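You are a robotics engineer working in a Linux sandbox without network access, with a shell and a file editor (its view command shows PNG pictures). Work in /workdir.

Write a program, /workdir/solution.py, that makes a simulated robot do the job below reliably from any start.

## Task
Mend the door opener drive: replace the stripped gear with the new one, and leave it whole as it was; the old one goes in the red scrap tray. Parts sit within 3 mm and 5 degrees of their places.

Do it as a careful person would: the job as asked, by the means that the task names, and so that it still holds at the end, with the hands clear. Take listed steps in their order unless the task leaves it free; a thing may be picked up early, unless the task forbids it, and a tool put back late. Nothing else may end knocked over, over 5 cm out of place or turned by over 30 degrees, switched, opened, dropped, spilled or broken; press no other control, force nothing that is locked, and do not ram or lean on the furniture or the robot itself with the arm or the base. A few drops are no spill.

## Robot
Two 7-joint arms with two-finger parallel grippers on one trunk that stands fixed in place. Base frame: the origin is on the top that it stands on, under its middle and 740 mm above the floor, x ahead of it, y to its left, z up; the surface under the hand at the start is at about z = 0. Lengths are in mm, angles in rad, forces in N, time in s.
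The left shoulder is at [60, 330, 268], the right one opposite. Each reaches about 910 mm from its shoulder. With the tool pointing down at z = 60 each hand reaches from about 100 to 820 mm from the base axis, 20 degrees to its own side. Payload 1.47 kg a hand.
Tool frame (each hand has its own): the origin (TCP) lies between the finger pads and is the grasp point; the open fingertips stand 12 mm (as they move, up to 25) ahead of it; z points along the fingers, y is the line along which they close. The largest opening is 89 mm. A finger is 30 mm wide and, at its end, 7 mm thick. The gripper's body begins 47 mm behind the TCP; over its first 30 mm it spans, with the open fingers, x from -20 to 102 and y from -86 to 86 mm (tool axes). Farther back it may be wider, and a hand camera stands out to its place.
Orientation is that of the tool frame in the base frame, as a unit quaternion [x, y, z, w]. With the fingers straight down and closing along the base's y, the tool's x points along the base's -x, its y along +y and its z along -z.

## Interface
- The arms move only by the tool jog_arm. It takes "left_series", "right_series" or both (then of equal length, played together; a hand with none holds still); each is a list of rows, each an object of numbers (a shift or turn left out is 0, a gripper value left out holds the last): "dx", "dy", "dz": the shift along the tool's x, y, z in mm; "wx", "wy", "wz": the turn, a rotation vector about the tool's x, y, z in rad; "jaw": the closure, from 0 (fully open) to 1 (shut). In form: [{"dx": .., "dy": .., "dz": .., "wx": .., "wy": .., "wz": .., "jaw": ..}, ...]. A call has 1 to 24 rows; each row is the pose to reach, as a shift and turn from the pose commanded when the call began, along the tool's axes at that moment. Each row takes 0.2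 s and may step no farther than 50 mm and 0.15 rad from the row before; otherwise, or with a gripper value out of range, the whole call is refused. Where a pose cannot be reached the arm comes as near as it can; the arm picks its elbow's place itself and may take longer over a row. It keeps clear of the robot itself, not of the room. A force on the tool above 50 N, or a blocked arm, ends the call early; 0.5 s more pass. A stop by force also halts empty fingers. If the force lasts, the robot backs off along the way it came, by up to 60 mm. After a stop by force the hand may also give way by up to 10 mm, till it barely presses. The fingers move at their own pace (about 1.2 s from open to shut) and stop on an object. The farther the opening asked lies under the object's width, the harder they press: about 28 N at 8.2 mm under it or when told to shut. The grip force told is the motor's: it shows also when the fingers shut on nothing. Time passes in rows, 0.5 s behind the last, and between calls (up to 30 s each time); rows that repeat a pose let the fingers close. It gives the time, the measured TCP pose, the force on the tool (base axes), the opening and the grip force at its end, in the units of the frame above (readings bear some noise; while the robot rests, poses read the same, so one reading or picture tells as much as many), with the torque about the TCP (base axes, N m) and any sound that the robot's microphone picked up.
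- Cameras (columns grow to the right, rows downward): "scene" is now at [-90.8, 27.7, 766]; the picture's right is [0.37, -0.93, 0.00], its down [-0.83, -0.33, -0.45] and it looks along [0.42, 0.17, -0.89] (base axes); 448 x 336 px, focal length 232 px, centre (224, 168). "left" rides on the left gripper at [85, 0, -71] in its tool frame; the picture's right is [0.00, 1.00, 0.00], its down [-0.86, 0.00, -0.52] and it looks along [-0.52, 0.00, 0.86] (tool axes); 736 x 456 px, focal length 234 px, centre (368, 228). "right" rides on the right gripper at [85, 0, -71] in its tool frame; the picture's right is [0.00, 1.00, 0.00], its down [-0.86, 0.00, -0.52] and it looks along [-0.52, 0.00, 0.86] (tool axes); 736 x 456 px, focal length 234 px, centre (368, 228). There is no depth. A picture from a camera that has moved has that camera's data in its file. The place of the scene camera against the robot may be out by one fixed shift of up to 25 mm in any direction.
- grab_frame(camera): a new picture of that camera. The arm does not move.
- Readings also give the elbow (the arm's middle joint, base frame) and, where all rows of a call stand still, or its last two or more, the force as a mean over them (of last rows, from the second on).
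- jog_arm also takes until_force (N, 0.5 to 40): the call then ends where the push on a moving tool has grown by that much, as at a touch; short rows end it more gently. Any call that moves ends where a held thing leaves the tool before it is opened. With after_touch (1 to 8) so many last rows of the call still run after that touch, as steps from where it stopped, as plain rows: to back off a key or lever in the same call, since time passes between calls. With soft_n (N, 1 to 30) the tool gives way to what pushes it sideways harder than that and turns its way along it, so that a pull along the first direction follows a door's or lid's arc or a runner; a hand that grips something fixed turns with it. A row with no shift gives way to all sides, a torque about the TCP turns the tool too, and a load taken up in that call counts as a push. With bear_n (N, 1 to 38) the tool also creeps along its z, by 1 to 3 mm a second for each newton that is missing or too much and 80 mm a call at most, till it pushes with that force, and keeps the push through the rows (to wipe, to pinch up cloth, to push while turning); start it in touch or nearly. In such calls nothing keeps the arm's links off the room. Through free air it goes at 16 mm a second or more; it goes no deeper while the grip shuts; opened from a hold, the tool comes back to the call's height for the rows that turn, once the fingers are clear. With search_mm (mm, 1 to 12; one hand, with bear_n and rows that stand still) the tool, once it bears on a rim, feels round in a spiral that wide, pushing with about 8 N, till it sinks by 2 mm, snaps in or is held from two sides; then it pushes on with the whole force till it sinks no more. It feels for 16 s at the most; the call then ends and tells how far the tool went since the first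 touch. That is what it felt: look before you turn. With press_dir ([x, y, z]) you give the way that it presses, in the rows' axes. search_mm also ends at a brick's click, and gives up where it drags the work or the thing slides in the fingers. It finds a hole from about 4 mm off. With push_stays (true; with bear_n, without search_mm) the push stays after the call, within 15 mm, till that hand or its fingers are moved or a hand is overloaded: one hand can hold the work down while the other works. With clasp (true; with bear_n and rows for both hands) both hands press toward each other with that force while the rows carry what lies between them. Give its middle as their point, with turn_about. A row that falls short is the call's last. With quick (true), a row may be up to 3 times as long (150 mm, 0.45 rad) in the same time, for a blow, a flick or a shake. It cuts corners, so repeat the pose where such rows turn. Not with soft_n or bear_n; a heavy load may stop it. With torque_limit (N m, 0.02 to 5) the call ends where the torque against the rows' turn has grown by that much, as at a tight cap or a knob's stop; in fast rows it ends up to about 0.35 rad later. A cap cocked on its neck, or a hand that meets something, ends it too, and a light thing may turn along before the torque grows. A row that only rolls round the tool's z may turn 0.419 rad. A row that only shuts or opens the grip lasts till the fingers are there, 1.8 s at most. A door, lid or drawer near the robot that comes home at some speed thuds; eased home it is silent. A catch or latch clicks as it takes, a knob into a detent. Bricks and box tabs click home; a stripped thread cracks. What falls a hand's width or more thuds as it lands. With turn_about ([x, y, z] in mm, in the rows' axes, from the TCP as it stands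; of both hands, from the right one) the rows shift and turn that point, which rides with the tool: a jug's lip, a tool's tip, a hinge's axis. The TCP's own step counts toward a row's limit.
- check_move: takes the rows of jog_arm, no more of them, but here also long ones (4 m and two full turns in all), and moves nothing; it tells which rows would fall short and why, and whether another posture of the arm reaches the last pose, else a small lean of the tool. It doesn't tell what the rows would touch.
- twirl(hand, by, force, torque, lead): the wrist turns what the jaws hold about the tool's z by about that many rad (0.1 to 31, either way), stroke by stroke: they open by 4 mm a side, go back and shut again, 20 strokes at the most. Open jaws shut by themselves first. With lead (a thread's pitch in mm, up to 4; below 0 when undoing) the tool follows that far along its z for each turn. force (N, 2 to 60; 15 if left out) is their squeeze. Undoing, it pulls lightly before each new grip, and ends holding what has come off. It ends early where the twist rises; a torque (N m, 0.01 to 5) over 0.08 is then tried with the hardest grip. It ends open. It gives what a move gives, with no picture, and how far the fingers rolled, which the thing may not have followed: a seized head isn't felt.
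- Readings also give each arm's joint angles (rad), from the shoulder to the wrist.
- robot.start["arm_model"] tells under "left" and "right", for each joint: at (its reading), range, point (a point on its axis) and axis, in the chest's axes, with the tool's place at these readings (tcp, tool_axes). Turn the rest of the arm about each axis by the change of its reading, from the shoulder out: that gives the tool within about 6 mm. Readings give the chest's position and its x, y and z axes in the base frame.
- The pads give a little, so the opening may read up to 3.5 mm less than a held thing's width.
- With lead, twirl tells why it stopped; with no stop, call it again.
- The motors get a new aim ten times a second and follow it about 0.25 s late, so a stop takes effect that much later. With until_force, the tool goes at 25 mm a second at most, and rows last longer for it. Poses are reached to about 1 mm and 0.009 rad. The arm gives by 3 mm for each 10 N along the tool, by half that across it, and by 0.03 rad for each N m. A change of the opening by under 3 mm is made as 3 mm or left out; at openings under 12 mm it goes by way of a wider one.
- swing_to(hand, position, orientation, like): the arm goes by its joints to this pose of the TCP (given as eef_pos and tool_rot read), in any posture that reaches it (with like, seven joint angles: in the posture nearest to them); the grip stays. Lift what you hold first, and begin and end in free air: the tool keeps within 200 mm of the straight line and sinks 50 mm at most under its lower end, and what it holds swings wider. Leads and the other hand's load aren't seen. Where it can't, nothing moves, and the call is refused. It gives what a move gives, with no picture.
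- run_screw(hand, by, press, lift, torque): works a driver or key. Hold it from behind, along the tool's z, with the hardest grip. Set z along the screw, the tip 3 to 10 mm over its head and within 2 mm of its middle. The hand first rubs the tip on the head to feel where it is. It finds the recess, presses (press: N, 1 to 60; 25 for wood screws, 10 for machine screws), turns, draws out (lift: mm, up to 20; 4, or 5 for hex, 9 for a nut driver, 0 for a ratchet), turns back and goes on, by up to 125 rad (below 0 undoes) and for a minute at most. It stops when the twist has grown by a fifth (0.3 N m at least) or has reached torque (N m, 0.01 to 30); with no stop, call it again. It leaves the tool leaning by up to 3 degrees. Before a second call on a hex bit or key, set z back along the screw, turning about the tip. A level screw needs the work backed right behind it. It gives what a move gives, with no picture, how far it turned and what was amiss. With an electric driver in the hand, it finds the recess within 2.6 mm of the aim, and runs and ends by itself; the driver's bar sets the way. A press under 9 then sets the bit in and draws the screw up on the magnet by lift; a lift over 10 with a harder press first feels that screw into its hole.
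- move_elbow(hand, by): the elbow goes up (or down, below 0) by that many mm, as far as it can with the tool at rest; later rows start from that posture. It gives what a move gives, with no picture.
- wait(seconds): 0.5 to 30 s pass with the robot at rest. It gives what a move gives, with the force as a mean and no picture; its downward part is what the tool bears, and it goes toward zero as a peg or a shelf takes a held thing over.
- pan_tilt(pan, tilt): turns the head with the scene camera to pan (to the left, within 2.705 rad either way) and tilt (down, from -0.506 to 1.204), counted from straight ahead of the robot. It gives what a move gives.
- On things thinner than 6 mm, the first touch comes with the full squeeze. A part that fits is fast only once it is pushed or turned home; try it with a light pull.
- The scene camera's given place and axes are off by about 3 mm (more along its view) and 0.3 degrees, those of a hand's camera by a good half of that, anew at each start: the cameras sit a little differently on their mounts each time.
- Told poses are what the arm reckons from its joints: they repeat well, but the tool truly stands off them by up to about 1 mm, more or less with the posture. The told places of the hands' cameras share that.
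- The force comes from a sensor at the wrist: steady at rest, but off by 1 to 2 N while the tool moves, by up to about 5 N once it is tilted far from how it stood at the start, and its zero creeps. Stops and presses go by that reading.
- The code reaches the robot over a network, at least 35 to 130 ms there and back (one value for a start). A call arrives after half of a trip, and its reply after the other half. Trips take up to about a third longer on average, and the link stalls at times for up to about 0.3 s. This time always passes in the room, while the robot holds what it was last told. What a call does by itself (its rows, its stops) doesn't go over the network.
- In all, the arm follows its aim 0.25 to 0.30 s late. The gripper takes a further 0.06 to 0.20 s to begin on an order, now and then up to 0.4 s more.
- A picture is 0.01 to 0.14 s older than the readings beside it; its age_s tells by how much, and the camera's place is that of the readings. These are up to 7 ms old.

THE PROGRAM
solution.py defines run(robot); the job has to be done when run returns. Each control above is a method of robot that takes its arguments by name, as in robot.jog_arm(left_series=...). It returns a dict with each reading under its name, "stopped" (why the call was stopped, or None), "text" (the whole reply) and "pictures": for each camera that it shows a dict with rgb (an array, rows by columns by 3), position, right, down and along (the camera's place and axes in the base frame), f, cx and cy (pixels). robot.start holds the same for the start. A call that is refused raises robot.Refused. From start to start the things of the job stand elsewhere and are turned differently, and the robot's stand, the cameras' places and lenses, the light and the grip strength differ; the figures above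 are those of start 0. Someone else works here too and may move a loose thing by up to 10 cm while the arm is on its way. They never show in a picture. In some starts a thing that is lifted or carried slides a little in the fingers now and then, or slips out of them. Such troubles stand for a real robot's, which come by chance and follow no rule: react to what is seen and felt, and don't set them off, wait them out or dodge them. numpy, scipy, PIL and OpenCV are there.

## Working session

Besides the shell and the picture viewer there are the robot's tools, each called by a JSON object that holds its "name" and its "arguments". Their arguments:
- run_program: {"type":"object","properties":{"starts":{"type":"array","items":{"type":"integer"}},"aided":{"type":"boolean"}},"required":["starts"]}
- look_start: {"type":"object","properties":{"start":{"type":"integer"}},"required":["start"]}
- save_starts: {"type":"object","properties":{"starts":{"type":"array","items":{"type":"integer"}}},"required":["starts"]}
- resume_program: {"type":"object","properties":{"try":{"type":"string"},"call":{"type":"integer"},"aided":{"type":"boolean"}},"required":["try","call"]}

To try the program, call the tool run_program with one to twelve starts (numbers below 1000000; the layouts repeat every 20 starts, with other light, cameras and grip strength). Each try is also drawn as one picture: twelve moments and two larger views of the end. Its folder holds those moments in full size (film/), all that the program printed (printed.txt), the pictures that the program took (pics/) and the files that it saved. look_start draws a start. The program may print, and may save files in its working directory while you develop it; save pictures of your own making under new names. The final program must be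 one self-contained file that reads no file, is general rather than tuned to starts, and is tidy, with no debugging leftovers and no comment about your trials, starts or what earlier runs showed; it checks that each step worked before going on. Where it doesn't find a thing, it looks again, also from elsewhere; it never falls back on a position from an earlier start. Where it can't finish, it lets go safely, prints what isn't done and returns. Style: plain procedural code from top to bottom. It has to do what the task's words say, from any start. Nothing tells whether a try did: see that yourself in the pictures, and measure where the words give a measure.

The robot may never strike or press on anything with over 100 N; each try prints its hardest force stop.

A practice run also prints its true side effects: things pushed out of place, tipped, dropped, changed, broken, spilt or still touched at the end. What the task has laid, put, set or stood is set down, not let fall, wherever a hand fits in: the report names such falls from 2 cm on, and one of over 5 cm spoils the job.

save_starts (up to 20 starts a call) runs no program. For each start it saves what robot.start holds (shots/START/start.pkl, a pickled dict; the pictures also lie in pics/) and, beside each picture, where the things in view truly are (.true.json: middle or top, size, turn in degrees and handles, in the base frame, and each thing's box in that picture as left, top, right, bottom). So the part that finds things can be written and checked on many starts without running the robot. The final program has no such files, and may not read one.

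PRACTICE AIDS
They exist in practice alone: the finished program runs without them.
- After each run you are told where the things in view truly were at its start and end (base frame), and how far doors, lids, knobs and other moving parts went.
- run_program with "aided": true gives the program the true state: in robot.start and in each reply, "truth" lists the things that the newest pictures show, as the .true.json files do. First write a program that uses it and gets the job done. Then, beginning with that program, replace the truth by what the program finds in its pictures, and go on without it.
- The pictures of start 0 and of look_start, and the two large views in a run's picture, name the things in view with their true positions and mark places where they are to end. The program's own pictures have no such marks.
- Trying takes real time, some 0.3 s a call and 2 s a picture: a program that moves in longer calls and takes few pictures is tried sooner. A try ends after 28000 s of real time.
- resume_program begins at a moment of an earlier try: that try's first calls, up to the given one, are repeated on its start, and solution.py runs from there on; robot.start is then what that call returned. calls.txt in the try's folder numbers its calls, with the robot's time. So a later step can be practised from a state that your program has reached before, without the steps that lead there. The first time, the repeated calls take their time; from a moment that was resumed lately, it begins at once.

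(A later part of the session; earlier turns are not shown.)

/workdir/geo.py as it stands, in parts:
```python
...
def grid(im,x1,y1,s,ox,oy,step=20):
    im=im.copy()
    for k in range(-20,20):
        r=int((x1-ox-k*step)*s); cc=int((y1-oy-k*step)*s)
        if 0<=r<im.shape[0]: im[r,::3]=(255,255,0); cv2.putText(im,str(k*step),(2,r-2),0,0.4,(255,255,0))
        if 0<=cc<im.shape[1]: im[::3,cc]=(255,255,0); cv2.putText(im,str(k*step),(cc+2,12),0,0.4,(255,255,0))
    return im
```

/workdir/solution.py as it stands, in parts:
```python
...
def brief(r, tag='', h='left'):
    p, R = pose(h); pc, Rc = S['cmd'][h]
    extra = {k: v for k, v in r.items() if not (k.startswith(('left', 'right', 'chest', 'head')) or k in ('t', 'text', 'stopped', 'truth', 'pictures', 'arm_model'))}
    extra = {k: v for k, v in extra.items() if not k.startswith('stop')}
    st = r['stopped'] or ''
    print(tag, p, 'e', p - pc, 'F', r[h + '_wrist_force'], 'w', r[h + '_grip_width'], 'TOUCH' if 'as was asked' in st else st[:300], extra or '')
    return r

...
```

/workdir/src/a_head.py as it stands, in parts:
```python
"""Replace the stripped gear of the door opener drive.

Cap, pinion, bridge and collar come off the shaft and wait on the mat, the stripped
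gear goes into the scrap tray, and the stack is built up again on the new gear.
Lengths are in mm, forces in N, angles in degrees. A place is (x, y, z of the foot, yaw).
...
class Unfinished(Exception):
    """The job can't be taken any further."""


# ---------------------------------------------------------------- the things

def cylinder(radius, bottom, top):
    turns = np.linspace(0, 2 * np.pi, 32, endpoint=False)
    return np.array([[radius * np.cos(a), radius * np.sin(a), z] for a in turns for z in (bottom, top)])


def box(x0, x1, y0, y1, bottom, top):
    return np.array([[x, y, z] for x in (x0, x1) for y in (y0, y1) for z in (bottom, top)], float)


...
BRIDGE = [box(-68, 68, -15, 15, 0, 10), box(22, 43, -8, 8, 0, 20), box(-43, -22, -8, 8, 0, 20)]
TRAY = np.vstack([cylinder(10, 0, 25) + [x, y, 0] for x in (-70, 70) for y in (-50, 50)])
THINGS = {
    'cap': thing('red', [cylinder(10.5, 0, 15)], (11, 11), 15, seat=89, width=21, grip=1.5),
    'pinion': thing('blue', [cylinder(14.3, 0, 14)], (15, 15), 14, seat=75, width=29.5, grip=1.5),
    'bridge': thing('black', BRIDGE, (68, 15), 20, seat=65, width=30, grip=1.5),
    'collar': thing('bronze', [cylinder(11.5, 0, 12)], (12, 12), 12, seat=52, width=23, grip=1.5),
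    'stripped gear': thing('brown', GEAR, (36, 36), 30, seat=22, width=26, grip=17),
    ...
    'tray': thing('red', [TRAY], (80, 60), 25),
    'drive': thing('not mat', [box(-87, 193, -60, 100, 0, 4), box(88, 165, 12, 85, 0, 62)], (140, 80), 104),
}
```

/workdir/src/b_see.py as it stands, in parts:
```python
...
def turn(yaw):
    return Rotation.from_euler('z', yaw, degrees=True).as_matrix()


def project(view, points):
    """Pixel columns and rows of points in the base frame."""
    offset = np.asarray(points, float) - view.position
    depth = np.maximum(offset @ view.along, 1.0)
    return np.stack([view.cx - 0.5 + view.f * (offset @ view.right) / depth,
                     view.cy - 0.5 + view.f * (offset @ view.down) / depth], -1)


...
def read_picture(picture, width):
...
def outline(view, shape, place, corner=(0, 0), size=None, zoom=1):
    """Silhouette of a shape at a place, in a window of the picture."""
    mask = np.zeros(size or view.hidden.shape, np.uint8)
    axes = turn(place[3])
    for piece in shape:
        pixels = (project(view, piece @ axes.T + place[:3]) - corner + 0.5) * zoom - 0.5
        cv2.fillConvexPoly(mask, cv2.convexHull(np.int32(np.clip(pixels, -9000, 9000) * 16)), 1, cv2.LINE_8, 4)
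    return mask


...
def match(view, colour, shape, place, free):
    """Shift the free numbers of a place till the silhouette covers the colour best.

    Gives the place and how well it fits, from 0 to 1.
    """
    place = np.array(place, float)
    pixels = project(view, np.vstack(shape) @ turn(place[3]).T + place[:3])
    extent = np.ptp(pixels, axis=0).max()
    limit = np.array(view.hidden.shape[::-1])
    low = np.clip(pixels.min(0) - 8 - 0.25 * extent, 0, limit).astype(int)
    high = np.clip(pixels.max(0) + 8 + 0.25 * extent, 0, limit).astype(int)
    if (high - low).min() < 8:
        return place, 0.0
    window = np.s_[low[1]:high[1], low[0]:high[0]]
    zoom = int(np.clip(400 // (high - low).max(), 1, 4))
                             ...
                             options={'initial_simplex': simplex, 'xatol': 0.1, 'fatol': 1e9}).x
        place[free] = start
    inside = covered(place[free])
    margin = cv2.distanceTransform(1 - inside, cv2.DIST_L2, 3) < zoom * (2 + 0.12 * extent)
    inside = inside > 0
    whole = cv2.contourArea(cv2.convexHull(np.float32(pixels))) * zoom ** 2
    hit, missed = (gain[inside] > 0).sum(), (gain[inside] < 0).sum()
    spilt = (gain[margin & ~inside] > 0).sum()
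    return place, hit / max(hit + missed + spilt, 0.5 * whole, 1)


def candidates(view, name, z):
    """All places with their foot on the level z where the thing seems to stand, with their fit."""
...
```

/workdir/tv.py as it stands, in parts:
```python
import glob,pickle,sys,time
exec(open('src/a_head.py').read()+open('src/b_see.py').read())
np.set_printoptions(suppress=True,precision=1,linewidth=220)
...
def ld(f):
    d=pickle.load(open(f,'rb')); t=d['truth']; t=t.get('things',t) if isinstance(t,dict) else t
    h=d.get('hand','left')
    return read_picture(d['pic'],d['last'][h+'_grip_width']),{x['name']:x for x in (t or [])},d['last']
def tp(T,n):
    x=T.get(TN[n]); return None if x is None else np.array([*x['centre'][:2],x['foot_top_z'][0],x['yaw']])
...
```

```bash
cd /workdir
python3 - <<'E'
s=open('src/a_head.py').read()
s=s.replace('''    """The job can't be taken any further."""
''','''    """The job can't be taken any further."""


class Setback(Exception):
    """A step did not go as planned, and has to be begun again."""
''')
s=s.replace('''    return np.array([[x, y, z] for x in (x0, x1) for y in (y0, y1) for z in (bottom, top)], float)
''','''    xs, ys = (np.linspace(a, b, 2 + int((b - a) / 12)) for a, b in ((x0, x1), (y0, y1)))
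    return np.array([[x, y, z] for x in xs for y in ys for z in (bottom, top)], float)
''')
s=s.replace('''TRAY = np.vstack([cylinder(10, 0, 25) + [x, y, 0] for x in (-70, 70) for y in (-50, 50)])
''','''TRAY = np.vstack([cylinder(10, 0, 25) + [x, y, 0] for x in (-70, 70) for y in (-50, 50)]
                 + [box(-70, 70, -60, 60, 0, 25), box(-80, 80, -50, 50, 0, 25)])
PLATE, MOTOR = box(-86, 194, -63, 97, 0, 4), box(88, 165, 12, 85, 0, 62)
''')
s=s.replace("[box(-87, 193, -60, 100, 0, 4), box(88, 165, 12, 85, 0, 62)]","[PLATE, MOTOR]")
s+='''STACK = ['cap', 'pinion', 'bridge', 'collar']
CLICKING = ['cap', 'bridge']
SHAFT_TOP = 98.6
FLOOR = 4
DRIVE_BULK = np.vstack([PLATE, MOTOR, box(95, 172, -36, -4, 0, 35), box(-48, 90, 34, 56, 0, 42),
                        box(-68, 68, -15, 15, 0, 104), cylinder(36, 0, 35)])
'''
open('src/a_head.py','w').write(s)
s=open('src/b_see.py').read()
s=s.replace("max(hit + missed + spilt, 0.5 * whole, 1)","max(hit + missed + spilt, 0.75 * whole, 1)")
s=s.replace('''def project(view''','''def placed(points, place):
    return points @ turn(place[3]).T + place[:3]


def project(view''')
s=s.replace("""    axes = turn(place[3])
    for piece in shape:
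        pixels = (project(view, piece @ axes.T + place[:3])""","""    for piece in shape:
        pixels = (project(view, placed(piece, place))""")
s=s.replace("np.vstack(shape) @ turn(place[3]).T + place[:3])","placed(np.vstack(shape), place))")
open('src/b_see.py','w').write(s)
E
cat > src/c_move.py <<'E'


# ---------------------------------------------------------------- the arms

TIP = 25           # the fingertips stand this far ahead of the TCP
TRAVEL = 152       # at this height of the TCP, hand and load clear the drive
REACH = (235, 660)
REST = {'left': ([330, 520, 320], [-0.2, -0.6, -0.3, 2.3, -0.15, 1.45, 1.15]),
        'right': ([270, -480, 350], [-0.1, -0.75, -0.3, 2.25, -0.2, 1.55, -1.9])}


def tool_axes(yaw):
    """The tool pointing down, turned about the vertical."""
    return turn(yaw) @ np.diag([-1.0, 1.0, -1.0])


def note(job, reply):
    job.last = reply
    job.sounds += str(reply.get('heard') or '')
    return reply


def reading(job, key):
    return np.array(job.last[f'{job.hand}_{key}'], float)


def take_measured_pose(job):
    job.aim[job.hand] = reading(job, 'eef_pos'), Rotation.from_quat(reading(job, 'tool_rot')).as_matrix()


def aimed(job):
    """The commanded pose of the working hand as (x, y, z, yaw)."""
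    return np.array([*job.aim[job.hand][0], job.yaw[job.hand]])


def look(job):
    picture = job.robot.grab_frame(camera=job.hand)['pictures'][job.hand]
    return read_picture(picture, float(reading(job, 'grip_width')))


def play(job, poses, width=None, **options):
    """One jog through these poses. Tells whether it ended at a touch that was asked for."""
    origin, axes = job.aim[job.hand]
    rows = []
    for pose in poses:
        spin = Rotation.from_matrix(axes.T @ tool_axes(pose[3])).as_rotvec()
        values = map(float, [*axes.T @ (pose[:3] - origin), *spin])
        rows.append(dict(zip(('dx', 'dy', 'dz', 'wx', 'wy', 'wz'), values)))
        if width is not None:
            rows[-1]['jaw'] = float(np.clip(1 - width / 89.3, 0, 1))
    stopped = note(job, job.robot.jog_arm(**{f'{job.hand}_series': rows}, **options))['stopped']
    touched = bool(stopped) and 'as was asked' in stopped
    end, at = poses[-1], reading(job, 'eef_pos')
    job.aim[job.hand], job.yaw[job.hand] = (end[:3].copy(), tool_axes(end[3])), end[3]
    short = np.linalg.norm(at - end[:3]) > 12 + 0.5 * np.linalg.norm(reading(job, 'wrist_force'))
    if touched:
        way = (end[:3] - origin) / max(np.linalg.norm(end[:3] - origin), 1e-6)
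        job.aim[job.hand] = origin + way * (way @ (at - origin)), tool_axes(end[3])
    elif stopped or short or 'bear_n' in options:
        take_measured_pose(job)
        x_axis = job.aim[job.hand][1][:, 0]
        job.yaw[job.hand] += wrap(np.degrees(np.arctan2(-x_axis[1], -x_axis[0])) - end[3])
    if job.held and reading(job, 'grip_width') < THINGS[job.held].width - 6:
        raise Setback(f'the {job.held} slipped out of the fingers')
    if (stopped or short) and not touched and 'bear_n' not in options:
        raise Setback(f'the {job.hand} arm did not get where it was sent: {stopped or "out of reach"}')
    return touched


def wrap(angle, period=360):
    return (angle + period / 2) % period - period / 2


def move(job, xy=None, z=None, yaw=None, width=None, step=30.0, **options):
    """Go in a straight line, bent only to keep off the arm's own foot. Tells whether it touched."""
    start = aimed(job)
    goal = np.array([*(start[:2] if xy is None else xy[:2]), start[2] if z is None else z,
                     start[3] if yaw is None else yaw])
    count = int(max(np.linalg.norm(goal[:3] - start[:3]) / step, abs(goal[3] - start[3]) / 6.5)) + 1
    base = job.bases[job.hand]
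    nearest = min(REACH[0], *(np.linalg.norm(end[:2] - base) for end in (start, goal)))
    while True:
        poses = np.linspace(start, goal, count + 1)
        radius = np.linalg.norm(poses[:, :2] - base, axis=1, keepdims=True)
        poses[:, :2] = base + (poses[:, :2] - base) * np.maximum(1, nearest / radius)
        if np.linalg.norm(np.diff(poses[:, :3], axis=0), axis=1).max() <= step:
            break
        count += 1
    for first in range(1, count + 1, 24):
        if play(job, poses[first:first + 24], width, **options):
            return True
    return False


def jaws(job, width):
    """Open the jaws to this width, or shut them with 0. Gives the opening reached."""
    play(job, [aimed(job)], width)
    return float(reading(job, 'grip_width'))


def settle(job):
    """In free air, take out what the tool stands off its commanded pose."""
    for _ in range(2):
        goal = aimed(job)
        askew = (Rotation.from_quat(reading(job, 'tool_rot')).inv() * Rotation.from_matrix(tool_axes(goal[3]))).magnitude()
        if np.linalg.norm(reading(job, 'eef_pos') - goal[:3]) < 1.1 and askew < 0.012:
            return
        take_measured_pose(job)
        move(job, goal, goal[2], goal[3])


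def lower(job, z, force=3.0, step=4.0):
    """Feel the way down to z. Tells whether something was touched."""
    return move(job, z=z, step=step, until_force=force)


def rise(job, z=TRAVEL):
    if aimed(job)[2] < z - 1:
        move(job, z=z, step=8.0 if job.held else 20.0)


def travel(job, xy, yaw, z=TRAVEL, width=None):
    """Up, across and down to z, which is no lower than the travelling height."""
    rise(job)
    if z > aimed(job)[2] + 30:
        move(job, z=z)
    elif z < aimed(job)[2] - 30:
        move(job, xy, yaw=yaw, width=width)
    move(job, xy, z, yaw, width, step=22.0 if job.held else 35.0)


def in_reach(job, hand, xy, margin=0):
    return REACH[0] + margin <= np.linalg.norm(xy[:2] - job.bases[hand]) <= REACH[1] - margin


def yaw_range(job, hand, xy):
    """The yaws that the wrist can take with the tool at xy."""
    x, y = xy[:2] - job.bases[hand]
    azimuth = np.degrees(np.arctan2(y, x))
    return azimuth - 300, azimuth - 35


def usual_yaw(job, hand, xy):
    return float(np.clip(-90, *yaw_range(job, hand, xy)))


def bring_within_reach(job, hand, xy):
    offset = xy[:2] - job.bases[hand]
    radius = np.linalg.norm(offset)
    return job.bases[hand] + offset * np.clip(radius, *REACH) / radius


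def use_hand(job, hand):
    """Change hands; the other one goes to rest."""
    if hand != job.hand:
        x, y, z = REST[job.hand][0]
        travel(job, np.array([x, y]), -90, z)
        job.hand = hand


def take_posture(job):
    """Bring both arms to rest, in the posture that leaves the wrists free to turn."""
    for job.hand in ('right', 'left'):
        take_measured_pose(job)
        at, axes = job.aim[job.hand]
        job.yaw[job.hand] = np.degrees(np.arctan2(-axes[1, 0], -axes[0, 0]))
        move(job, [min(at[0], 340), at[1]], max(at[2], 350))
        position, joints = REST[job.hand]
        note(job, job.robot.swing_to(hand=job.hand, position=position, like=joints,
                                     orientation=Rotation.from_matrix(tool_axes(-90)).as_quat().tolist()))
        take_measured_pose(job)
        job.yaw[job.hand] = -90.0
E
cat > src/d_map.py <<'E'


# ---------------------------------------------------------------- what lies where

CELL = 5
GRID = np.stack(np.meshgrid(np.arange(0, 760, CELL), np.arange(-650, 950, CELL), indexing='ij'), -1).astype(float)
STATIONS = [(330, 500), (330, 280), (310, 60), (280, -160)]
MORE_STATIONS = [(380, -60), (400, 170), (400, 400), (250, 620)]


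def at_cells(grid, points):
    """The values of a map at these points."""
    cells = np.round((np.asarray(points)[..., :2] - GRID[0, 0]) / CELL).astype(int)
    return grid[np.clip(cells[..., 0], 0, grid.shape[0] - 1), np.clip(cells[..., 1], 0, grid.shape[1] - 1)]


def mat_in(view):
    """Map of the cells where this picture shows bare mat."""
    pixels = np.float32(project(view, np.dstack([GRID, np.zeros(GRID.shape[:2])])))
    bare = (view.masks['mat'] & ~view.hidden).astype(np.uint8)
    return cv2.remap(cv2.medianBlur(bare, 5), pixels[..., 0], pixels[..., 1], cv2.INTER_NEAREST) > 0


def beyond(name, place, points):
    """How far these points lie outside the footprint of a thing; below 0 inside it."""
    local = (np.asarray(points)[..., :2] - place[:2]) @ turn(place[3])[:2, :2]
    corners = THINGS[name].shape[0][:, :2]
    return np.maximum(corners.min(0) - local, local - corners.max(0)).max(-1)


def stands_free(job, name, place):
    """From 0 to 1: how well the map shows this thing's footprint with bare mat around it."""
    distance = beyond(name, place, GRID)
    return (1 - job.mat[distance < -8].mean()) * job.mat[(distance > 8) & (distance < 25)].mean()


def find_drive(job, views):
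    """The drive is the plate on the mat that carries the red cap."""
    best, best_score = None, 0.55
    caps = [place for view in views for place, fit in candidates(view, 'cap', THINGS['cap'].seat) if fit > 0.6]
    for cap in caps:
        if 100 < cap[0] < 600 and -400 < cap[1] < 700 and not at_cells(job.mat, cap):
            for yaw in range(-270, 90, 6):
                place = np.array([*cap[:2], 0, yaw])
                score = stands_free(job, 'drive', place)
                if score > best_score:
                    best, best_score = place, score
    return best


def find_on_mat(job, views, name):
    found = [(fit, place) for view in views for place, fit in candidates(view, name, 0)
             if fit > 0.72 and 80 < place[0] < 700 and -560 < place[1] < 860 and stands_free(job, name, place) > 0.4]
    return max(found, key=lambda entry: entry[0])[1] if found else None


def survey(job):
    """Map the mat from above, and find the drive, the tray and the new gear."""
    views = []
    for stations in (STATIONS, MORE_STATIONS):
        for station in map(np.array, stations):
            travel(job, station, usual_yaw(job, 'left', station), 320)
            views.append(look(job))
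        job.mat = np.any([mat_in(view) for view in views], axis=0)
        found = {'drive': find_drive(job, views), 'tray': find_on_mat(job, views, 'tray'),
                 'new gear': find_on_mat(job, views, 'new gear')}
        missing = [name for name, place in found.items() if place is None]
        if not missing:
            break
    else:
        raise Unfinished('not found: ' + ', '.join(missing))
    unknown = ~job.mat
    for name, place in found.items():
        unknown &= beyond(name, place, GRID) > 18
    job.unknown = cv2.morphologyEx(unknown.astype(np.uint8), cv2.MORPH_OPEN, np.ones((4, 4), np.uint8)) > 0
    job.drive = found.pop('drive')
    job.places.update(found)


def shaft_yaw(job):
    """The hand's yaw at the shaft: the jaws close across the bridge."""
    low, high = yaw_range(job, 'left', job.drive)
    yaw = low + (job.drive[3] - low) % 360
    return yaw if yaw <= high else yaw - 180


def measure_drive(job):
    """From close by, take the shaft's place from the cap and the drive's yaw from its plate."""
    cap = THINGS['cap']
    for height in (185, 165, TRAVEL, TRAVEL):
        travel(job, job.drive, shaft_yaw(job), height, cap.width + 25)
        view = look(job)
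        top, fit = match(view, 'red', cap.shape, job.drive + [0, 0, cap.seat, 0], [0, 1])
        plate, plate_fit = match(view, 'not mat', THINGS['drive'].shape, job.drive, [0, 1, 3])
        if fit > 0.75 and plate_fit > 0.6:
            job.drive = np.array([*top[:2], 0, plate[3]])
            if height == TRAVEL:
                return
    raise Unfinished('the cap on the shaft could not be made out')


def obstacles(job, without):
    """Points (x, y, height) of all that stands on the mat. What isn't known counts as tall."""
    tall = GRID[::2, ::2][job.unknown[::2, ::2]]
    points = [np.c_[tall, np.full(len(tall), 300)], placed(DRIVE_BULK, job.drive)]
    points += [placed(np.vstack(THINGS[name].shape), place) for name, place in job.places.items() if name != without]
    points = np.vstack(points)
    return points[points[:, 2] > 1]


def clearance(points, name, place, with_part):
    """The least gap between these points and a hand at this place that grips the part or lets it go."""
    item = THINGS[name]
    local = (points[:, :2] - place[:2]) @ tool_axes(place[3])[:2, :2]
    tip, spread = place[2] + item.grip, item.width / 2 + 9
    blocks = [(-15, 15, spread + 8, tip), (-17, 17, spread + 22, tip + 20), (-20, 20, 70, tip + 42), (-45, 120, 88, tip + 68)]
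    if with_part:
        blocks.append((-item.half[0], item.half[0], item.half[1], place[2]))
    gap = 50.0
    for back, front, side, bottom in blocks:
        x, y = local[points[:, 2] > bottom].T
        gap = np.maximum(np.maximum(back - x, x - front), abs(y) - side).min(initial=gap)
    return gap


def free_spot(job, name, hands, near):
    """A roomy spot on the mat that these hands reach, not far from a given point."""
    points = obstacles(job, name)
    best, best_score = None, -np.inf
    for xy in GRID[::3, ::3][job.mat[::3, ::3]]:
        way = np.linalg.norm(xy - near[:2])
        if 50 - 0.1 * way < best_score or not all(in_reach(job, hand, xy, 15) for hand in hands):
            continue
        if any(np.linalg.norm(xy - bad) < 50 for bad in job.bad_spots):
            continue
        close = points[abs(points[:, :2] - xy).max(1) < 200]
        gap = min(clearance(close, name, [*xy, 0, usual_yaw(job, hand, xy)], True) for hand in hands)
        if gap > 5 and min(gap, 40) - 0.1 * way > best_score:
            best, best_score = xy, min(gap, 40) - 0.1 * way
    if best is None:
        raise Unfinished(f'there is no room on the mat for the {name}')
    return best


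def roomiest_yaw(job, name, place):
    """The yaw at which the working hand best gets at a part."""
    low, high = yaw_range(job, job.hand, place)
    usual = usual_yaw(job, job.hand, place)
    yaws = place[3] + np.arange(-720, 721, 180) if name == 'bridge' else usual + np.arange(-270, 271, 15)
    points = obstacles(job, name)
    return max((yaw for yaw in yaws if low <= yaw <= high),
               key=lambda yaw: min(clearance(points, name, [*place[:3], yaw], False), 15) - 0.05 * abs(yaw - usual))


def recognise(job, view, name):
    """The place of a loose thing in this picture, or None."""
    for place, fit in candidates(view, name, 0):
        on_plate = beyond('drive', job.drive, place) < 0
        if name != 'tray' and (on_plate or beyond('tray', job.places['tray'], place) < 0):
            place, fit = match(view, THINGS[name].colour, THINGS[name].shape, place + [0, 0, FLOOR, 0],
                               [0, 1, 3] if name == 'bridge' else [0, 1])
        on_shaft = np.linalg.norm(place[:2] - job.drive[:2]) < 45
        if fit > 0.72 and not on_shaft and not at_cells(job.unknown, place) and not (on_plate and name == 'new gear'):
            return place
    return None


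def hand_for(job, place):
    for hand in ('left', 'right'):
        if in_reach(job, hand, place):
            return hand
    raise Unfinished('a thing lies where neither hand reaches it')


def search(job, name, near):
    """Look for a loose thing, first about where it is expected, then all over the mat."""
    if not job.held:
        use_hand(job, job.hand if in_reach(job, job.hand, near) else hand_for(job, near))
    stations = [(near[:2], TRAVEL), (near[:2] - [0, 60], TRAVEL + 40), (near[:2] + [0, 60], TRAVEL + 40)]
    stations += [(np.array(xy), 320) for xy in sorted(STATIONS + MORE_STATIONS, key=lambda xy: np.linalg.norm(xy - near[:2]))]
    for xy, z in stations:
        xy = bring_within_reach(job, job.hand, xy)
        travel(job, xy, usual_yaw(job, job.hand, xy), z)
        place = recognise(job, look(job), name)
        if place is not None:
            job.places[name] = place
            return place
    raise Unfinished(f'the {name} could not be found')
E
cat > src/e_job.py <<'E'


# ---------------------------------------------------------------- handling the parts

def foot_height(job):
    """How high the foot of the held part stands."""
    return reading(job, 'eef_pos')[2] - job.drop


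def grasp(job, name, foot):
    """Go down on a part that stands below the hand, and shut the jaws on it."""
    item = THINGS[name]
    settle(job)
    if lower(job, foot + item.grip + TIP, force=4.0) and reading(job, 'eef_pos')[2] > foot + item.grip + TIP + 3:
        raise Setback(f'the fingers met something on the way down to the {name}')
    if abs(jaws(job, 0) - item.width) > 2.5:
        raise Setback(f'the jaws did not close on the {name}')
    job.held, job.drop, job.ahead = name, reading(job, 'eef_pos')[2] - foot, 0.0


def let_go(job):
    name, job.held = job.held, None
    jaws(job, THINGS[name].width + 18)


def take_off_shaft(job, name):
    """Grip the top part of the stack without straining the shaft, and draw it off."""
    item = THINGS[name]
    use_hand(job, 'left')
    travel(job, job.drive, shaft_yaw(job), width=item.width + 18)
    unloaded = reading(job, 'wrist_force')
    grasp(job, name, item.seat)
    across = tool_axes(aimed(job)[3])[:, 1]
    for _ in range(3):
        strain = (reading(job, 'wrist_force') - unloaded) @ across
        if abs(strain) < 3.5:
            break
        move(job, aimed(job)[:3] + across * strain / 7)
    job.drive[:2] += across[:2] * ((reading(job, 'eef_pos') - job.drive[:3]) @ across)
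    job.on_shaft.remove(name)
    if name in CLICKING:
        move(job, z=aimed(job)[2] + 16, step=2.0)
    rise(job)


def take_off_mat(job, name):
    """Close in on a loose part till it is seen to lie still, and lift it."""
    item = THINGS[name]
    place = job.places[name]
    use_hand(job, hand_for(job, place))
    travel(job, place, roomiest_yaw(job, name, place), width=item.width + 18)
    for height in (TRAVEL, place[2] + item.height + TIP + 30, place[2] + item.height + TIP + 10):
        if height < TRAVEL:
            move(job, place, yaw=roomiest_yaw(job, name, place))
            lower(job, height)
        seen = recognise(job, look(job), name)
        if seen is None:
            raise Setback(f'the {name} is no longer where it was')
        moved = np.linalg.norm(seen[:2] - place[:2])
        place = job.places[name] = seen
        if moved > (20 if height == TRAVEL else 6):
            raise Setback(f'the {name} has been moved')
    move(job, place, yaw=aimed(job)[3] + (wrap(place[3] - aimed(job)[3], 180) if name == 'bridge' else 0))
    grasp(job, name, place[2])
    del job.places[name]
    rise(job)


def sits_well(job):
    """Look at the part in the fingers and note how far ahead of the TCP it is held."""
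    item = THINGS[job.held]
    at, yaw = reading(job, 'eef_pos'), aimed(job)[3]
    place, fit = match(look(job), item.colour, item.shape, [*at[:2], foot_height(job), yaw], [0, 1])
    job.ahead = (place[:3] - at) @ tool_axes(yaw)[:, 0]
    return fit > 0.6 and abs(job.ahead) < 5


def set_down(job, xy, yaw, level):
    """Lower the held part till it stands on this level, and let it go. Tells whether it got there."""
    name = job.held
    travel(job, xy, yaw)
    touched = lower(job, level + job.drop - 6)
    if not touched or foot_height(job) > level + 9:
        rise(job)
        return False
    let_go(job)
    job.places[name] = np.array([*reading(job, 'eef_pos')[:2], level, yaw])
    rise(job)
    return True


def put_on_mat(job, hands, near):
    for _ in range(4):
        xy = free_spot(job, job.held, hands, near)
        if set_down(job, xy, usual_yaw(job, job.hand, xy), 0):
            return
        job.bad_spots.append(xy)
    raise Unfinished(f'the {job.held} could not be set down')


def put_in_tray(job):
    for _ in range(4):
        tray = job.places['tray']
        if not in_reach(job, job.hand, tray):
            return put_on_mat(job, ['left', 'right'], tray)
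        yaw = usual_yaw(job, job.hand, tray)
        travel(job, bring_within_reach(job, job.hand, tray[:2] - 70 * tool_axes(yaw)[:2, 0]), yaw)
        seen = recognise(job, look(job), 'tray')
        if seen is None:
            seen = search(job, 'tray', tray)
        job.places['tray'] = seen
        if np.linalg.norm(seen[:2] - tray[:2]) < 15 and set_down(job, seen, yaw, FLOOR):
            return
    put_on_mat(job, [job.hand], tray)


def put_on_shaft(job):
    """Feel the held part onto the shaft and slide it down to its seat."""
    name = job.held
    item, yaw = THINGS[name], shaft_yaw(job)
    travel(job, job.drive[:3] - job.ahead * tool_axes(yaw)[:, 0], yaw)
    settle(job)
    job.sounds = ''
    for _ in range(3):
        lower(job, item.seat + job.drop - 3)
        if foot_height(job) < item.seat + 2.5:
            break
        play(job, [aimed(job)] * 3, bear_n=8, search_mm=5)
        if foot_height(job) < item.seat + 2.5:
            break
    else:
        rise(job)
        return put_on_mat(job, ['left'], job.drive)
    let_go(job)
    job.on_shaft.append(name)
    if name in CLICKING:
        press_home(job, name)
    rise(job)


def press_home(job, name):
    """Press on the cap or the bridge with the fingertips till it clicks."""
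    top = THINGS[name].seat + (10 if name == 'bridge' else THINGS[name].height)
    rise(job, SHAFT_TOP + TIP + 14)
    move(job, job.drive, width=17 if name == 'bridge' else 0)
    jaws(job, 17 if name == 'bridge' else 0)
    settle(job)
    unloaded = reading(job, 'wrist_force')
    lower(job, top + TIP - 4)
    for _ in range(16):
        force = reading(job, 'wrist_force') - unloaded
        if 'snap' in job.sounds or force[2] > 40:
            break
        move(job, aimed(job)[:2] + force[:2] / 7, aimed(job)[2] - 1.8)
    move(job, z=top + TIP + 6, step=4.0)
    if 'snap' not in job.sounds:
        raise Setback(f'the {name} did not click')


def recover(job, name):
    """After a setback: free the hand, go up, and find the part again."""
    at = aimed(job)
    if job.held and reading(job, 'grip_width') > THINGS[name].width - 6:
        rise(job)
        put_on_mat(job, [job.hand], at)
        return
    job.held = None
    jaws(job, THINGS[name].width + 18)
    rise(job)
    if name in job.on_shaft:
        return
    if np.linalg.norm(at[:2] - job.drive[:2]) < 10 and reading(job, 'eef_pos')[2] > 0 and at[2] - job.drop < SHAFT_TOP + 2:
        job.on_shaft.append(name)
        return
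    search(job, name, job.places.get(name, at))


def lies_in_tray(job, name):
    return name in job.places and beyond('tray', job.places['tray'], job.places[name]) < -30


def bring(job, name, goal):
    """Take a part from wherever it is to the 'mat', the 'tray' or the 'shaft'."""
    trouble = None
    for _ in range(10):
        try:
            if trouble:
                trouble, _ = None, recover(job, name)
            if name in job.on_shaft:
                if goal == 'shaft':
                    return
                take_off_shaft(job, name)
            elif goal == 'mat' and job.places[name][2] == 0 or goal == 'tray' and lies_in_tray(job, name):
                return
            else:
                take_off_mat(job, name)
            if goal == 'tray':
                put_in_tray(job)
                search(job, name, job.places[name])
            elif goal == 'shaft' and job.hand == 'left' and sits_well(job):
                put_on_shaft(job)
            else:
                put_on_mat(job, {'left', job.hand}, job.drive)
        except Setback as setback:
            print(setback)
            trouble = setback
    raise Unfinished(f'the {name} could not be brought to the {goal}')


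def run(robot):
    start = robot.start
    job = SimpleNamespace(robot=robot, last=start, sounds='', hand='left', aim={}, yaw={}, held=None, drop=0.0,
                          places={}, bad_spots=[], on_shaft=STACK + ['stripped gear'])
    job.bases = {hand: np.add(start['arm_model'][hand]['point'][0], start['chest position'])[:2] for hand in REST}
    steps = [(name, 'mat') for name in STACK] + [('stripped gear', 'tray')]
    steps += [(name, 'shaft') for name in ['new gear'] + STACK[::-1]]
    try:
        take_posture(job)
        survey(job)
        measure_drive(job)
        while steps:
            bring(job, *steps[0])
            steps.pop(0)
        print('The drive is mended, and the stripped gear lies in the tray.')
    except (Unfinished, Setback, robot.Refused) as reason:
        print(f'Stopped: {reason}. Not done:', ', '.join(f'{name} to the {goal}' for name, goal in steps))
    rise(job, 260)
E
cat > src/z_dev.py <<'E'


# ================= development wrapper (never part of the final program)
import pickle, sys, traceback
np.set_printoptions(suppress=True, precision=1, linewidth=200)
_TN = {'cap': 'red shaft cap', 'pinion': 'blue limit pinion', 'bridge': 'bearing bridge', 'collar': 'bronze thrust collar', 'stripped gear': 'stripped gear', 'new gear': 'new gear', 'tray': 'red scrap tray'}
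_D = SimpleNamespace(n=0, pics=0, job=None, log=None, T={})
def _log(*a):
    print(*a, file=_D.log); _D.log.flush()
class _Robot:
    def __init__(self, r): self._r = r; self.start = r.start; self.Refused = r.Refused
    def __getattr__(self, k):
        f = getattr(self._r, k)
        def call(**kw):
            r = f(**kw); _D.n += 1
            fr = sys._getframe(1); st = []
            while fr and len(st) < 9:
                if fr.f_code.co_name not in ('play', 'w', 'run', 'move', 'note', '_run', 'bring'): st.append(fr.f_code.co_name)
                if fr.f_code.co_name == 'run': break
                fr = fr.f_back
            job = _D.job; h = job.hand if job else 'left'
            if k == 'grab_frame':
                _D.pics += 1; pic = r['pictures'][kw['camera']]; t = r.get('truth')
                t = t.get('things', t) if isinstance(t, dict) else t
                _D.T = {x['name']: x for x in t or []}
                nm = 'v%03d' % _D.n
                pickle.dump(dict(pic=pic, truth=t, hand=h, last={a: b for a, b in job.last.items() if a not in ('pictures', 'truth', 'arm_model')}), open(nm + '.pkl', 'wb'))
                cv2.imwrite(nm + '.png', pic['rgb'][:, :, ::-1])
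                x = _D.T.get(_TN.get(getattr(_D, 'name', None)))
                _log(_D.n, 'PIC', '<'.join(st[1:3]), '' if x is None else 'true %s %s tilt %s yaw %s' % (x['centre'], x['foot_top_z'], x['tilt'], x['yaw']), r.get('heard') or '')
            else:
                s = r.get('stopped') or ''
                ex = {a: b for a, b in r.items() if 'went since' in a}
                _log(_D.n, r.get('t'), '<'.join(st[:3]), h[0], np.array(r[h + '_eef_pos']), 'F', np.array(r[h + '_wrist_force']), 'w', r[h + '_grip_width'], 'TOUCH' if 'as was asked' in s else s[:150], r.get('heard') or '', *ex.values())
            return r
        return call
def _wrap(name, before=None, after=None):
    f = globals()[name]
    def w(job, *a, **k):
        _D.job = job
        if before: before(job, *a)
        try: r = f(job, *a, **k)
        except (Setback, Unfinished) as e:
            if not getattr(e, 'logged', 0): e.logged = 1; _log('!!', type(e).__name__, e); print('@%d' % _D.n, end=' ')
            raise
        if after: after(job, r, *a)
        return r
    globals()[name] = w
def _bring(job, name, goal): _D.name = name; _log('==', name, goal)
_wrap('take_posture'); _wrap('play')
_wrap('bring', _bring)
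_wrap('survey', None, lambda job, r: (_log('   survey', job.drive, job.places), np.save('map.npy', np.array([job.mat, job.unknown]))))
_wrap('measure_drive', None, lambda job, r: _log('   drive', job.drive))
_wrap('recognise', None, lambda job, r, view, name: _log('   seen', name, r))
_wrap('free_spot', None, lambda job, r, *a: _log('   spot', r))
_wrap('sits_well', None, lambda job, r: _log('   sits', r, round(job.ahead, 1), 'drop', round(job.drop, 1)))
_wrap('take_off_mat'); _wrap('grasp'); _wrap('press_home')
def _peek(job, *a):
    if _D.aided: look(job)
_wrap('let_go', _peek)
_wrap('recover', _peek)
_run = run
def run(robot):
    _D.log = open('log.txt', 'w'); _D.aided = 'truth' in robot.start
    try: _run(_Robot(robot))
    except Exception:
        _log(traceback.format_exc()); raise
    if _D.aided:
        look(_D.job)
        for n in ('cap', 'pinion', 'bridge', 'collar', 'new gear', 'stripped gear'):
            x = _D.T.get(_TN[n]); _log('END', n, x and (x['centre'], x['foot_top_z'], x['tilt'], x['yaw']))
E
cat > build.sh <<'E'
#!/bin/bash
cd /workdir; cat src/[a-y]_*.py > main.py
if [ "$1" = final ]; then cp main.py solution.py; else cat main.py src/z_dev.py > solution.py; fi
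python3 -c "import solution" && python3 -m pyflakes main.py 2>/dev/null; wc -l main.py
E
chmod +x build.sh; ./build.sh
sed -i "s#exec(open('src/a_head.py').read()+open('src/b_see.py').read())#exec(''.join(open(f).read() for f in sorted(glob.glob('/workdir/src/[a-y]_*.py'))))#" tv.py
cat > tmp/t3.py <<'E'
import sys; sys.path.insert(0,'.')
import tv
from tv import *
ims=[]
for r in sorted(glob.glob('runs/011*')):
    L=[ld(f'{r}/o{i}.pkl') for i in range(4)]; T={}
    for v,t,_ in L: T.update(t)
    it=iter([l[0] for l in L]*2)
    tv.travel=lambda *a,**k:None; tv.look=lambda job:next(it)
    job=SimpleNamespace(places={},bad_spots=[],bases={'left':np.array([60,330.]),'right':np.array([60,-330.])},hand='left'); t=time.time()
    survey(job); o=[job.drive-tp(T,'cap')*[1,1,0,1],(job.places['tray']-tp(T,'tray'))[:2],(job.places['new gear']-tp(T,'new gear'))[:2],round(time.time()-t,1)]
    t=time.time()
    for n in STACK:
        xy=free_spot(job,n,['left'],job.drive); job.places[n]=np.array([*xy,0,usual_yaw(job,'left',xy)]); o+=[xy,round(clearance(obstacles(job,n),n,job.places[n],True))]
    o.append(free_spot(job,'new gear',['left','right'],job.drive))
    print(r[-2:],*o,round(time.time()-t,1))
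    im=np.where(job.unknown[...,None],np.uint8([90,90,90]),np.where(job.mat[...,None],np.uint8([0,110,0]),np.uint8([200,200,0])))
    im=cv2.resize(im,None,fx=2,fy=2,interpolation=cv2.INTER_NEAREST)
    for p in obstacles(job,None):
        if p[2]<300: cv2.circle(im,(int((p[1]+650)/2.5),int(p[0]/2.5)),1,(255,255,255),-1)
    ims.append(im[::-1,::-1])
cv2.imwrite('tmp/m.png',np.vstack([np.hstack(ims[i:i+3]) for i in range(0,12,3)]))
E
python3 tmp/t3.py
```

```text
790 main.py
21 [ 0.8 -2.4  0.   0. ] [ 1.2 -2.4] [ 2.9 -7.9] 0.4 [225.  -5.] 40 [330. 160.] 40 [225. 115.] 42 [195. -65.] 40 [330. 250.] 1.5
22 [-0.1 -0.3  0.   0. ] [ 0.1 -1.8] [-0.8  2.3] 0.7 [270. 475.] 33 [180.  55.] 42 [210. 535.] 29 [165. -35.] 41 [510. -95.] 2.4
24 [0.6 3.6 0.  0. ] [ 1.2 -0.3] [-1.4 -2.6] 1.0 [330. 310.] 42 [330. 385.] 50 [150.  70.] 36 [420. 385.] 47 [180. -95.] 1.7
25 [0.8 2.4 0.  0. ] [1.9 2.1] [1.7 1.8] 1.2 [180.  85.] 41 [300. 205.] 40 [ 150. -125.] 47 [165.  25.] 28 [ 420. -200.] 1.5
26 [ 0.5 -1.   0.   0. ] [ 1.4 -1.9] [ 2.2 -1.2] 0.5 [225.  10.] 44 [375. 160.] 48 [225. 130.] 40 [375. 235.] 46 [450. 145.] 1.6
29 [ 1.9 -1.9  0.   0. ] [ 0.9 -1.3] [0.2 0.2] 1.0 [330. 445.] 34 [330.  40.] 42 [405. 505.] 27 [345. -35.] 46 [435. -50.] 2.6
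31 [-1.7 -2.4  0.   0. ] [-1.7 -0.4] [-2.3 -5.1] 0.9 [180. 100.] 42 [390. 205.] 42 [150. -50.] 31 [390. 280.] 42 [300. 220.] 1.7
33 [ 2.6 -1.   0.   0. ] [ 0.3 -0.4] [-0.8 -0.3] 1.0 [330. 355.] 43 [330. 430.] 50 [420. 415.] 40 [345. -50.] 40 [ 330. -140.] 2.1
35 [ 1.1 -1.5  0.   0. ] [ 1.4 -2.8] [ 3.  -0.4] 0.4 [225.  -5.] 41 [375. 160.] 49 [225. 115.] 42 [195. -65.] 40 [330. 250.] 1.7
37 [ 2.9 -6.6  0.   0. ] [ 1.8 -2.3] [ 4.5 -0.7] 0.6 [240. 145.] 40 [360. 355.] 49 [285. 445.] 46 [390. -65.] 43 [ 390. -155.] 2.0
38 [ 1.8 -0.4  0.   0. ] [1.1 2.2] [-1.  -4.2] 1.0 [315. 310.] 47 [315. 385.] 47 [105.  70.] 41 [180. -50.] 45 [210. 130.] 1.6
39 [ 1.3 -1.5  0.   0. ] [ 0.9 -1.3] [-4.7 -8.5] 0.4 [225. 100.] 50 [375. 265.] 50 [180. -20.] 49 [375. 340.] 46 [ 420. -185.] 1.9
```

View /workdir/tmp/m.png

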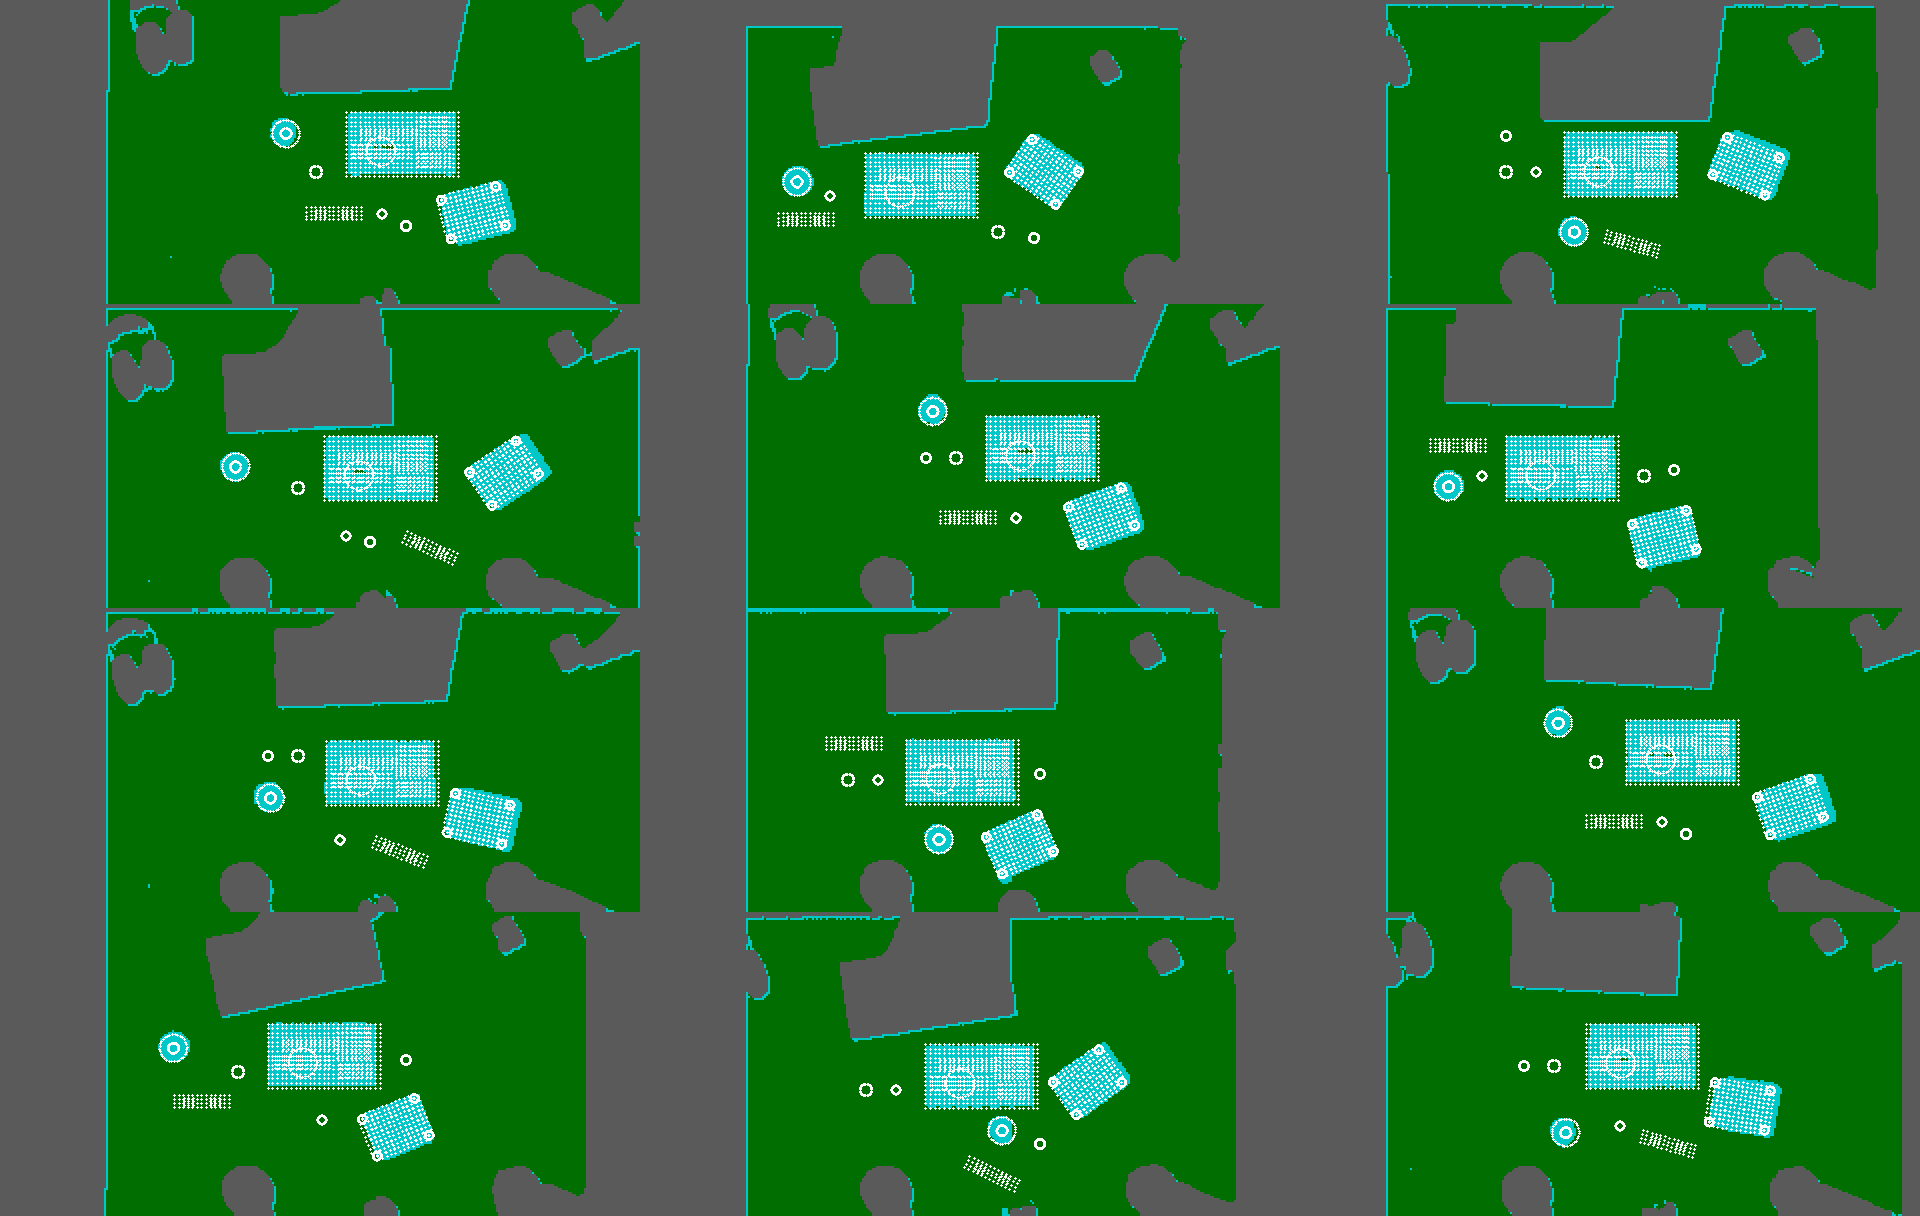

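```bash
cd /workdir; python3 - <<'E'
s=open('src/d_map.py').read()
s=s.replace(" and -400 < cap[1] < 700 and not at_cells(job.mat, cap):"," and -400 < cap[1] < 700:")
s=s.replace("np.ones((4, 4), np.uint8)","np.ones((5, 5), np.uint8)")
s=s.replace("GRID[::3, ::3][job.mat[::3, ::3]]:","GRID[::3, ::3][(job.mat & (GRID[..., 0] >= 165))[::3, ::3]]:")
open('src/d_map.py','w').write(s)
E
./build.sh
```

```text
790 main.py
```

{"name": "run_program", "arguments": {"starts": [41,44], "aided": true}}

```text
start 41: the program ran to its end; ended at 471 s after 255 calls; force stops 0; side effects: none; picture: runs/012_start41/film.png
truly, at the start (base frame, mm): new gear middle [423.0, 243.0, 15.0], turned -30.0 degrees; blue limit pinion middle [380.0, 0.0, 82.0], turned -90.0 degrees; bearing bridge middle [380.0, 0.0, 75.0], turned -90.0 degrees; red shaft cap middle [380.0, 0.0, 97.0], turned -90.0 degrees; stripped gear middle [380.0, 0.0, 37.0], turned -90.0 degrees; scrap tray top [227.0, -231.0, 4.0], turned -76.0 degrees; red scrap tray middle [227.0, -231.0, 13.0], turned -76.0 degrees; leaflet middle [617.0, 37.0, 133.0], turned -88.0 degrees
truly, at the end (base frame, mm): new gear middle [380.0, 0.0, 37.0], turned -32.0 degrees; blue limit pinion middle [380.0, 0.0, 82.0], turned -92.0 degrees; bearing bridge middle [380.0, 0.0, 75.0], turned -90.0 degrees; red shaft cap middle [380.0, 0.0, 97.0], turned -90.0 degrees; stripped gear middle [228.0, -234.0, 19.0], turned -108.0 degrees; scrap tray top [227.0, -231.0, 4.0], turned -76.0 degrees; leaflet middle [617.0, 37.0, 133.0], turned -88.0 degrees; red scrap tray middle [227.0, -231.0, 13.0], turned -76.0 degrees
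The drive is mended, and the stripped gear lies in the tray.

start 44: the program crashed; ended at 182 s after 96 calls; force stops 0; side effects: none; picture: runs/012_start44/film.png
truly, at the start (base frame, mm): new gear middle [181.0, 217.0, 15.0], turned 52.0 degrees; blue limit pinion middle [330.0, 150.0, 82.0], turned -90.0 degrees; bearing bridge middle [330.0, 150.0, 75.0], turned -90.0 degrees; red shaft cap middle [330.0, 150.0, 97.0], turned -90.0 degrees; stripped gear middle [330.0, 150.0, 37.0], turned -90.0 degrees; scrap tray top [343.0, -215.0, 4.0], turned -111.0 degrees; leaflet middle [548.0, 83.0, 133.0], turned -90.0 degrees; red scrap tray middle [343.0, -215.0, 13.0], turned -111.0 degrees
truly, at the end (base frame, mm): new gear middle [181.0, 217.0, 15.0], turned 52.0 degrees; bronze thrust collar middle [330.0, 387.0, 6.0], turned -90.0 degrees; blue limit pinion middle [166.0, 87.0, 7.0], turned -101.0 degrees; bearing bridge middle [181.0, -48.0, 10.0], turned -107.0 degrees; red shaft cap middle [330.0, 312.0, 8.0], turned -89.0 degrees; stripped gear middle [344.0, -216.0, 19.0], turned -98.0 degrees; scrap tray top [343.0, -215.0, 4.0], turned -111.0 degrees; leaflet middle [548.0, 83.0, 133.0], turned -90.0 degrees; ear defenders middle [600.0, 700.0, 41.0], turned -70.0 degrees
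@80 the right arm did not get where it was sent: out of reach
Stopped: row 1 steps farther than a row can; nothing moved. Not done: new gear to the shaft, collar to the shaft, bridge to the shaft, pinion to the shaft, cap to the shaft
Traceback (most recent call last):
  File "solution.py", line 855, in run
    try: _run(_Robot(robot))
         ~~~~^^^^^^^^^^^^^^^
  File "solution.py", line 790, in run
    rise(job, 260)
    ~~~~^^^^^^^^^^
  File "solution.py", line 322, in rise
    move(job, z=z, step=8.0 if job.held else 20.0)
    ~~~~^^^^^^^^^^^^^^^^^^^^^^^^^^^^^^^^^^^^^^^^^^
  File "solution.py", line 293, in move
    if play(job, poses[first:first + 24], width, **options):
       ~~~~^^^^^^^^^^^^^^^^^^^^^^^^^^^^^^^^^^^^^^^^^^^^^^^^
  File "solution.py", line 832, in w
    try: r = f(job, *a, **k)
             ~^^^^^^^^^^^^^^
  File "solution.py", line 254, in play
    stopped = note(job, job.robot.jog_arm(**{f'{job.hand}_series': rows}, **options))['stopped']
                        ~~~~~~~~~~~~~~~~~^^^^^^^^^^^^^^^^^^^^^^^^^^^^^^^^^^^^^^^^^^^
  File "solution.py", line 805, in call
    r = f(**kw); _D.n += 1
Refused: row 1 steps farther than a row can; nothing moved
```

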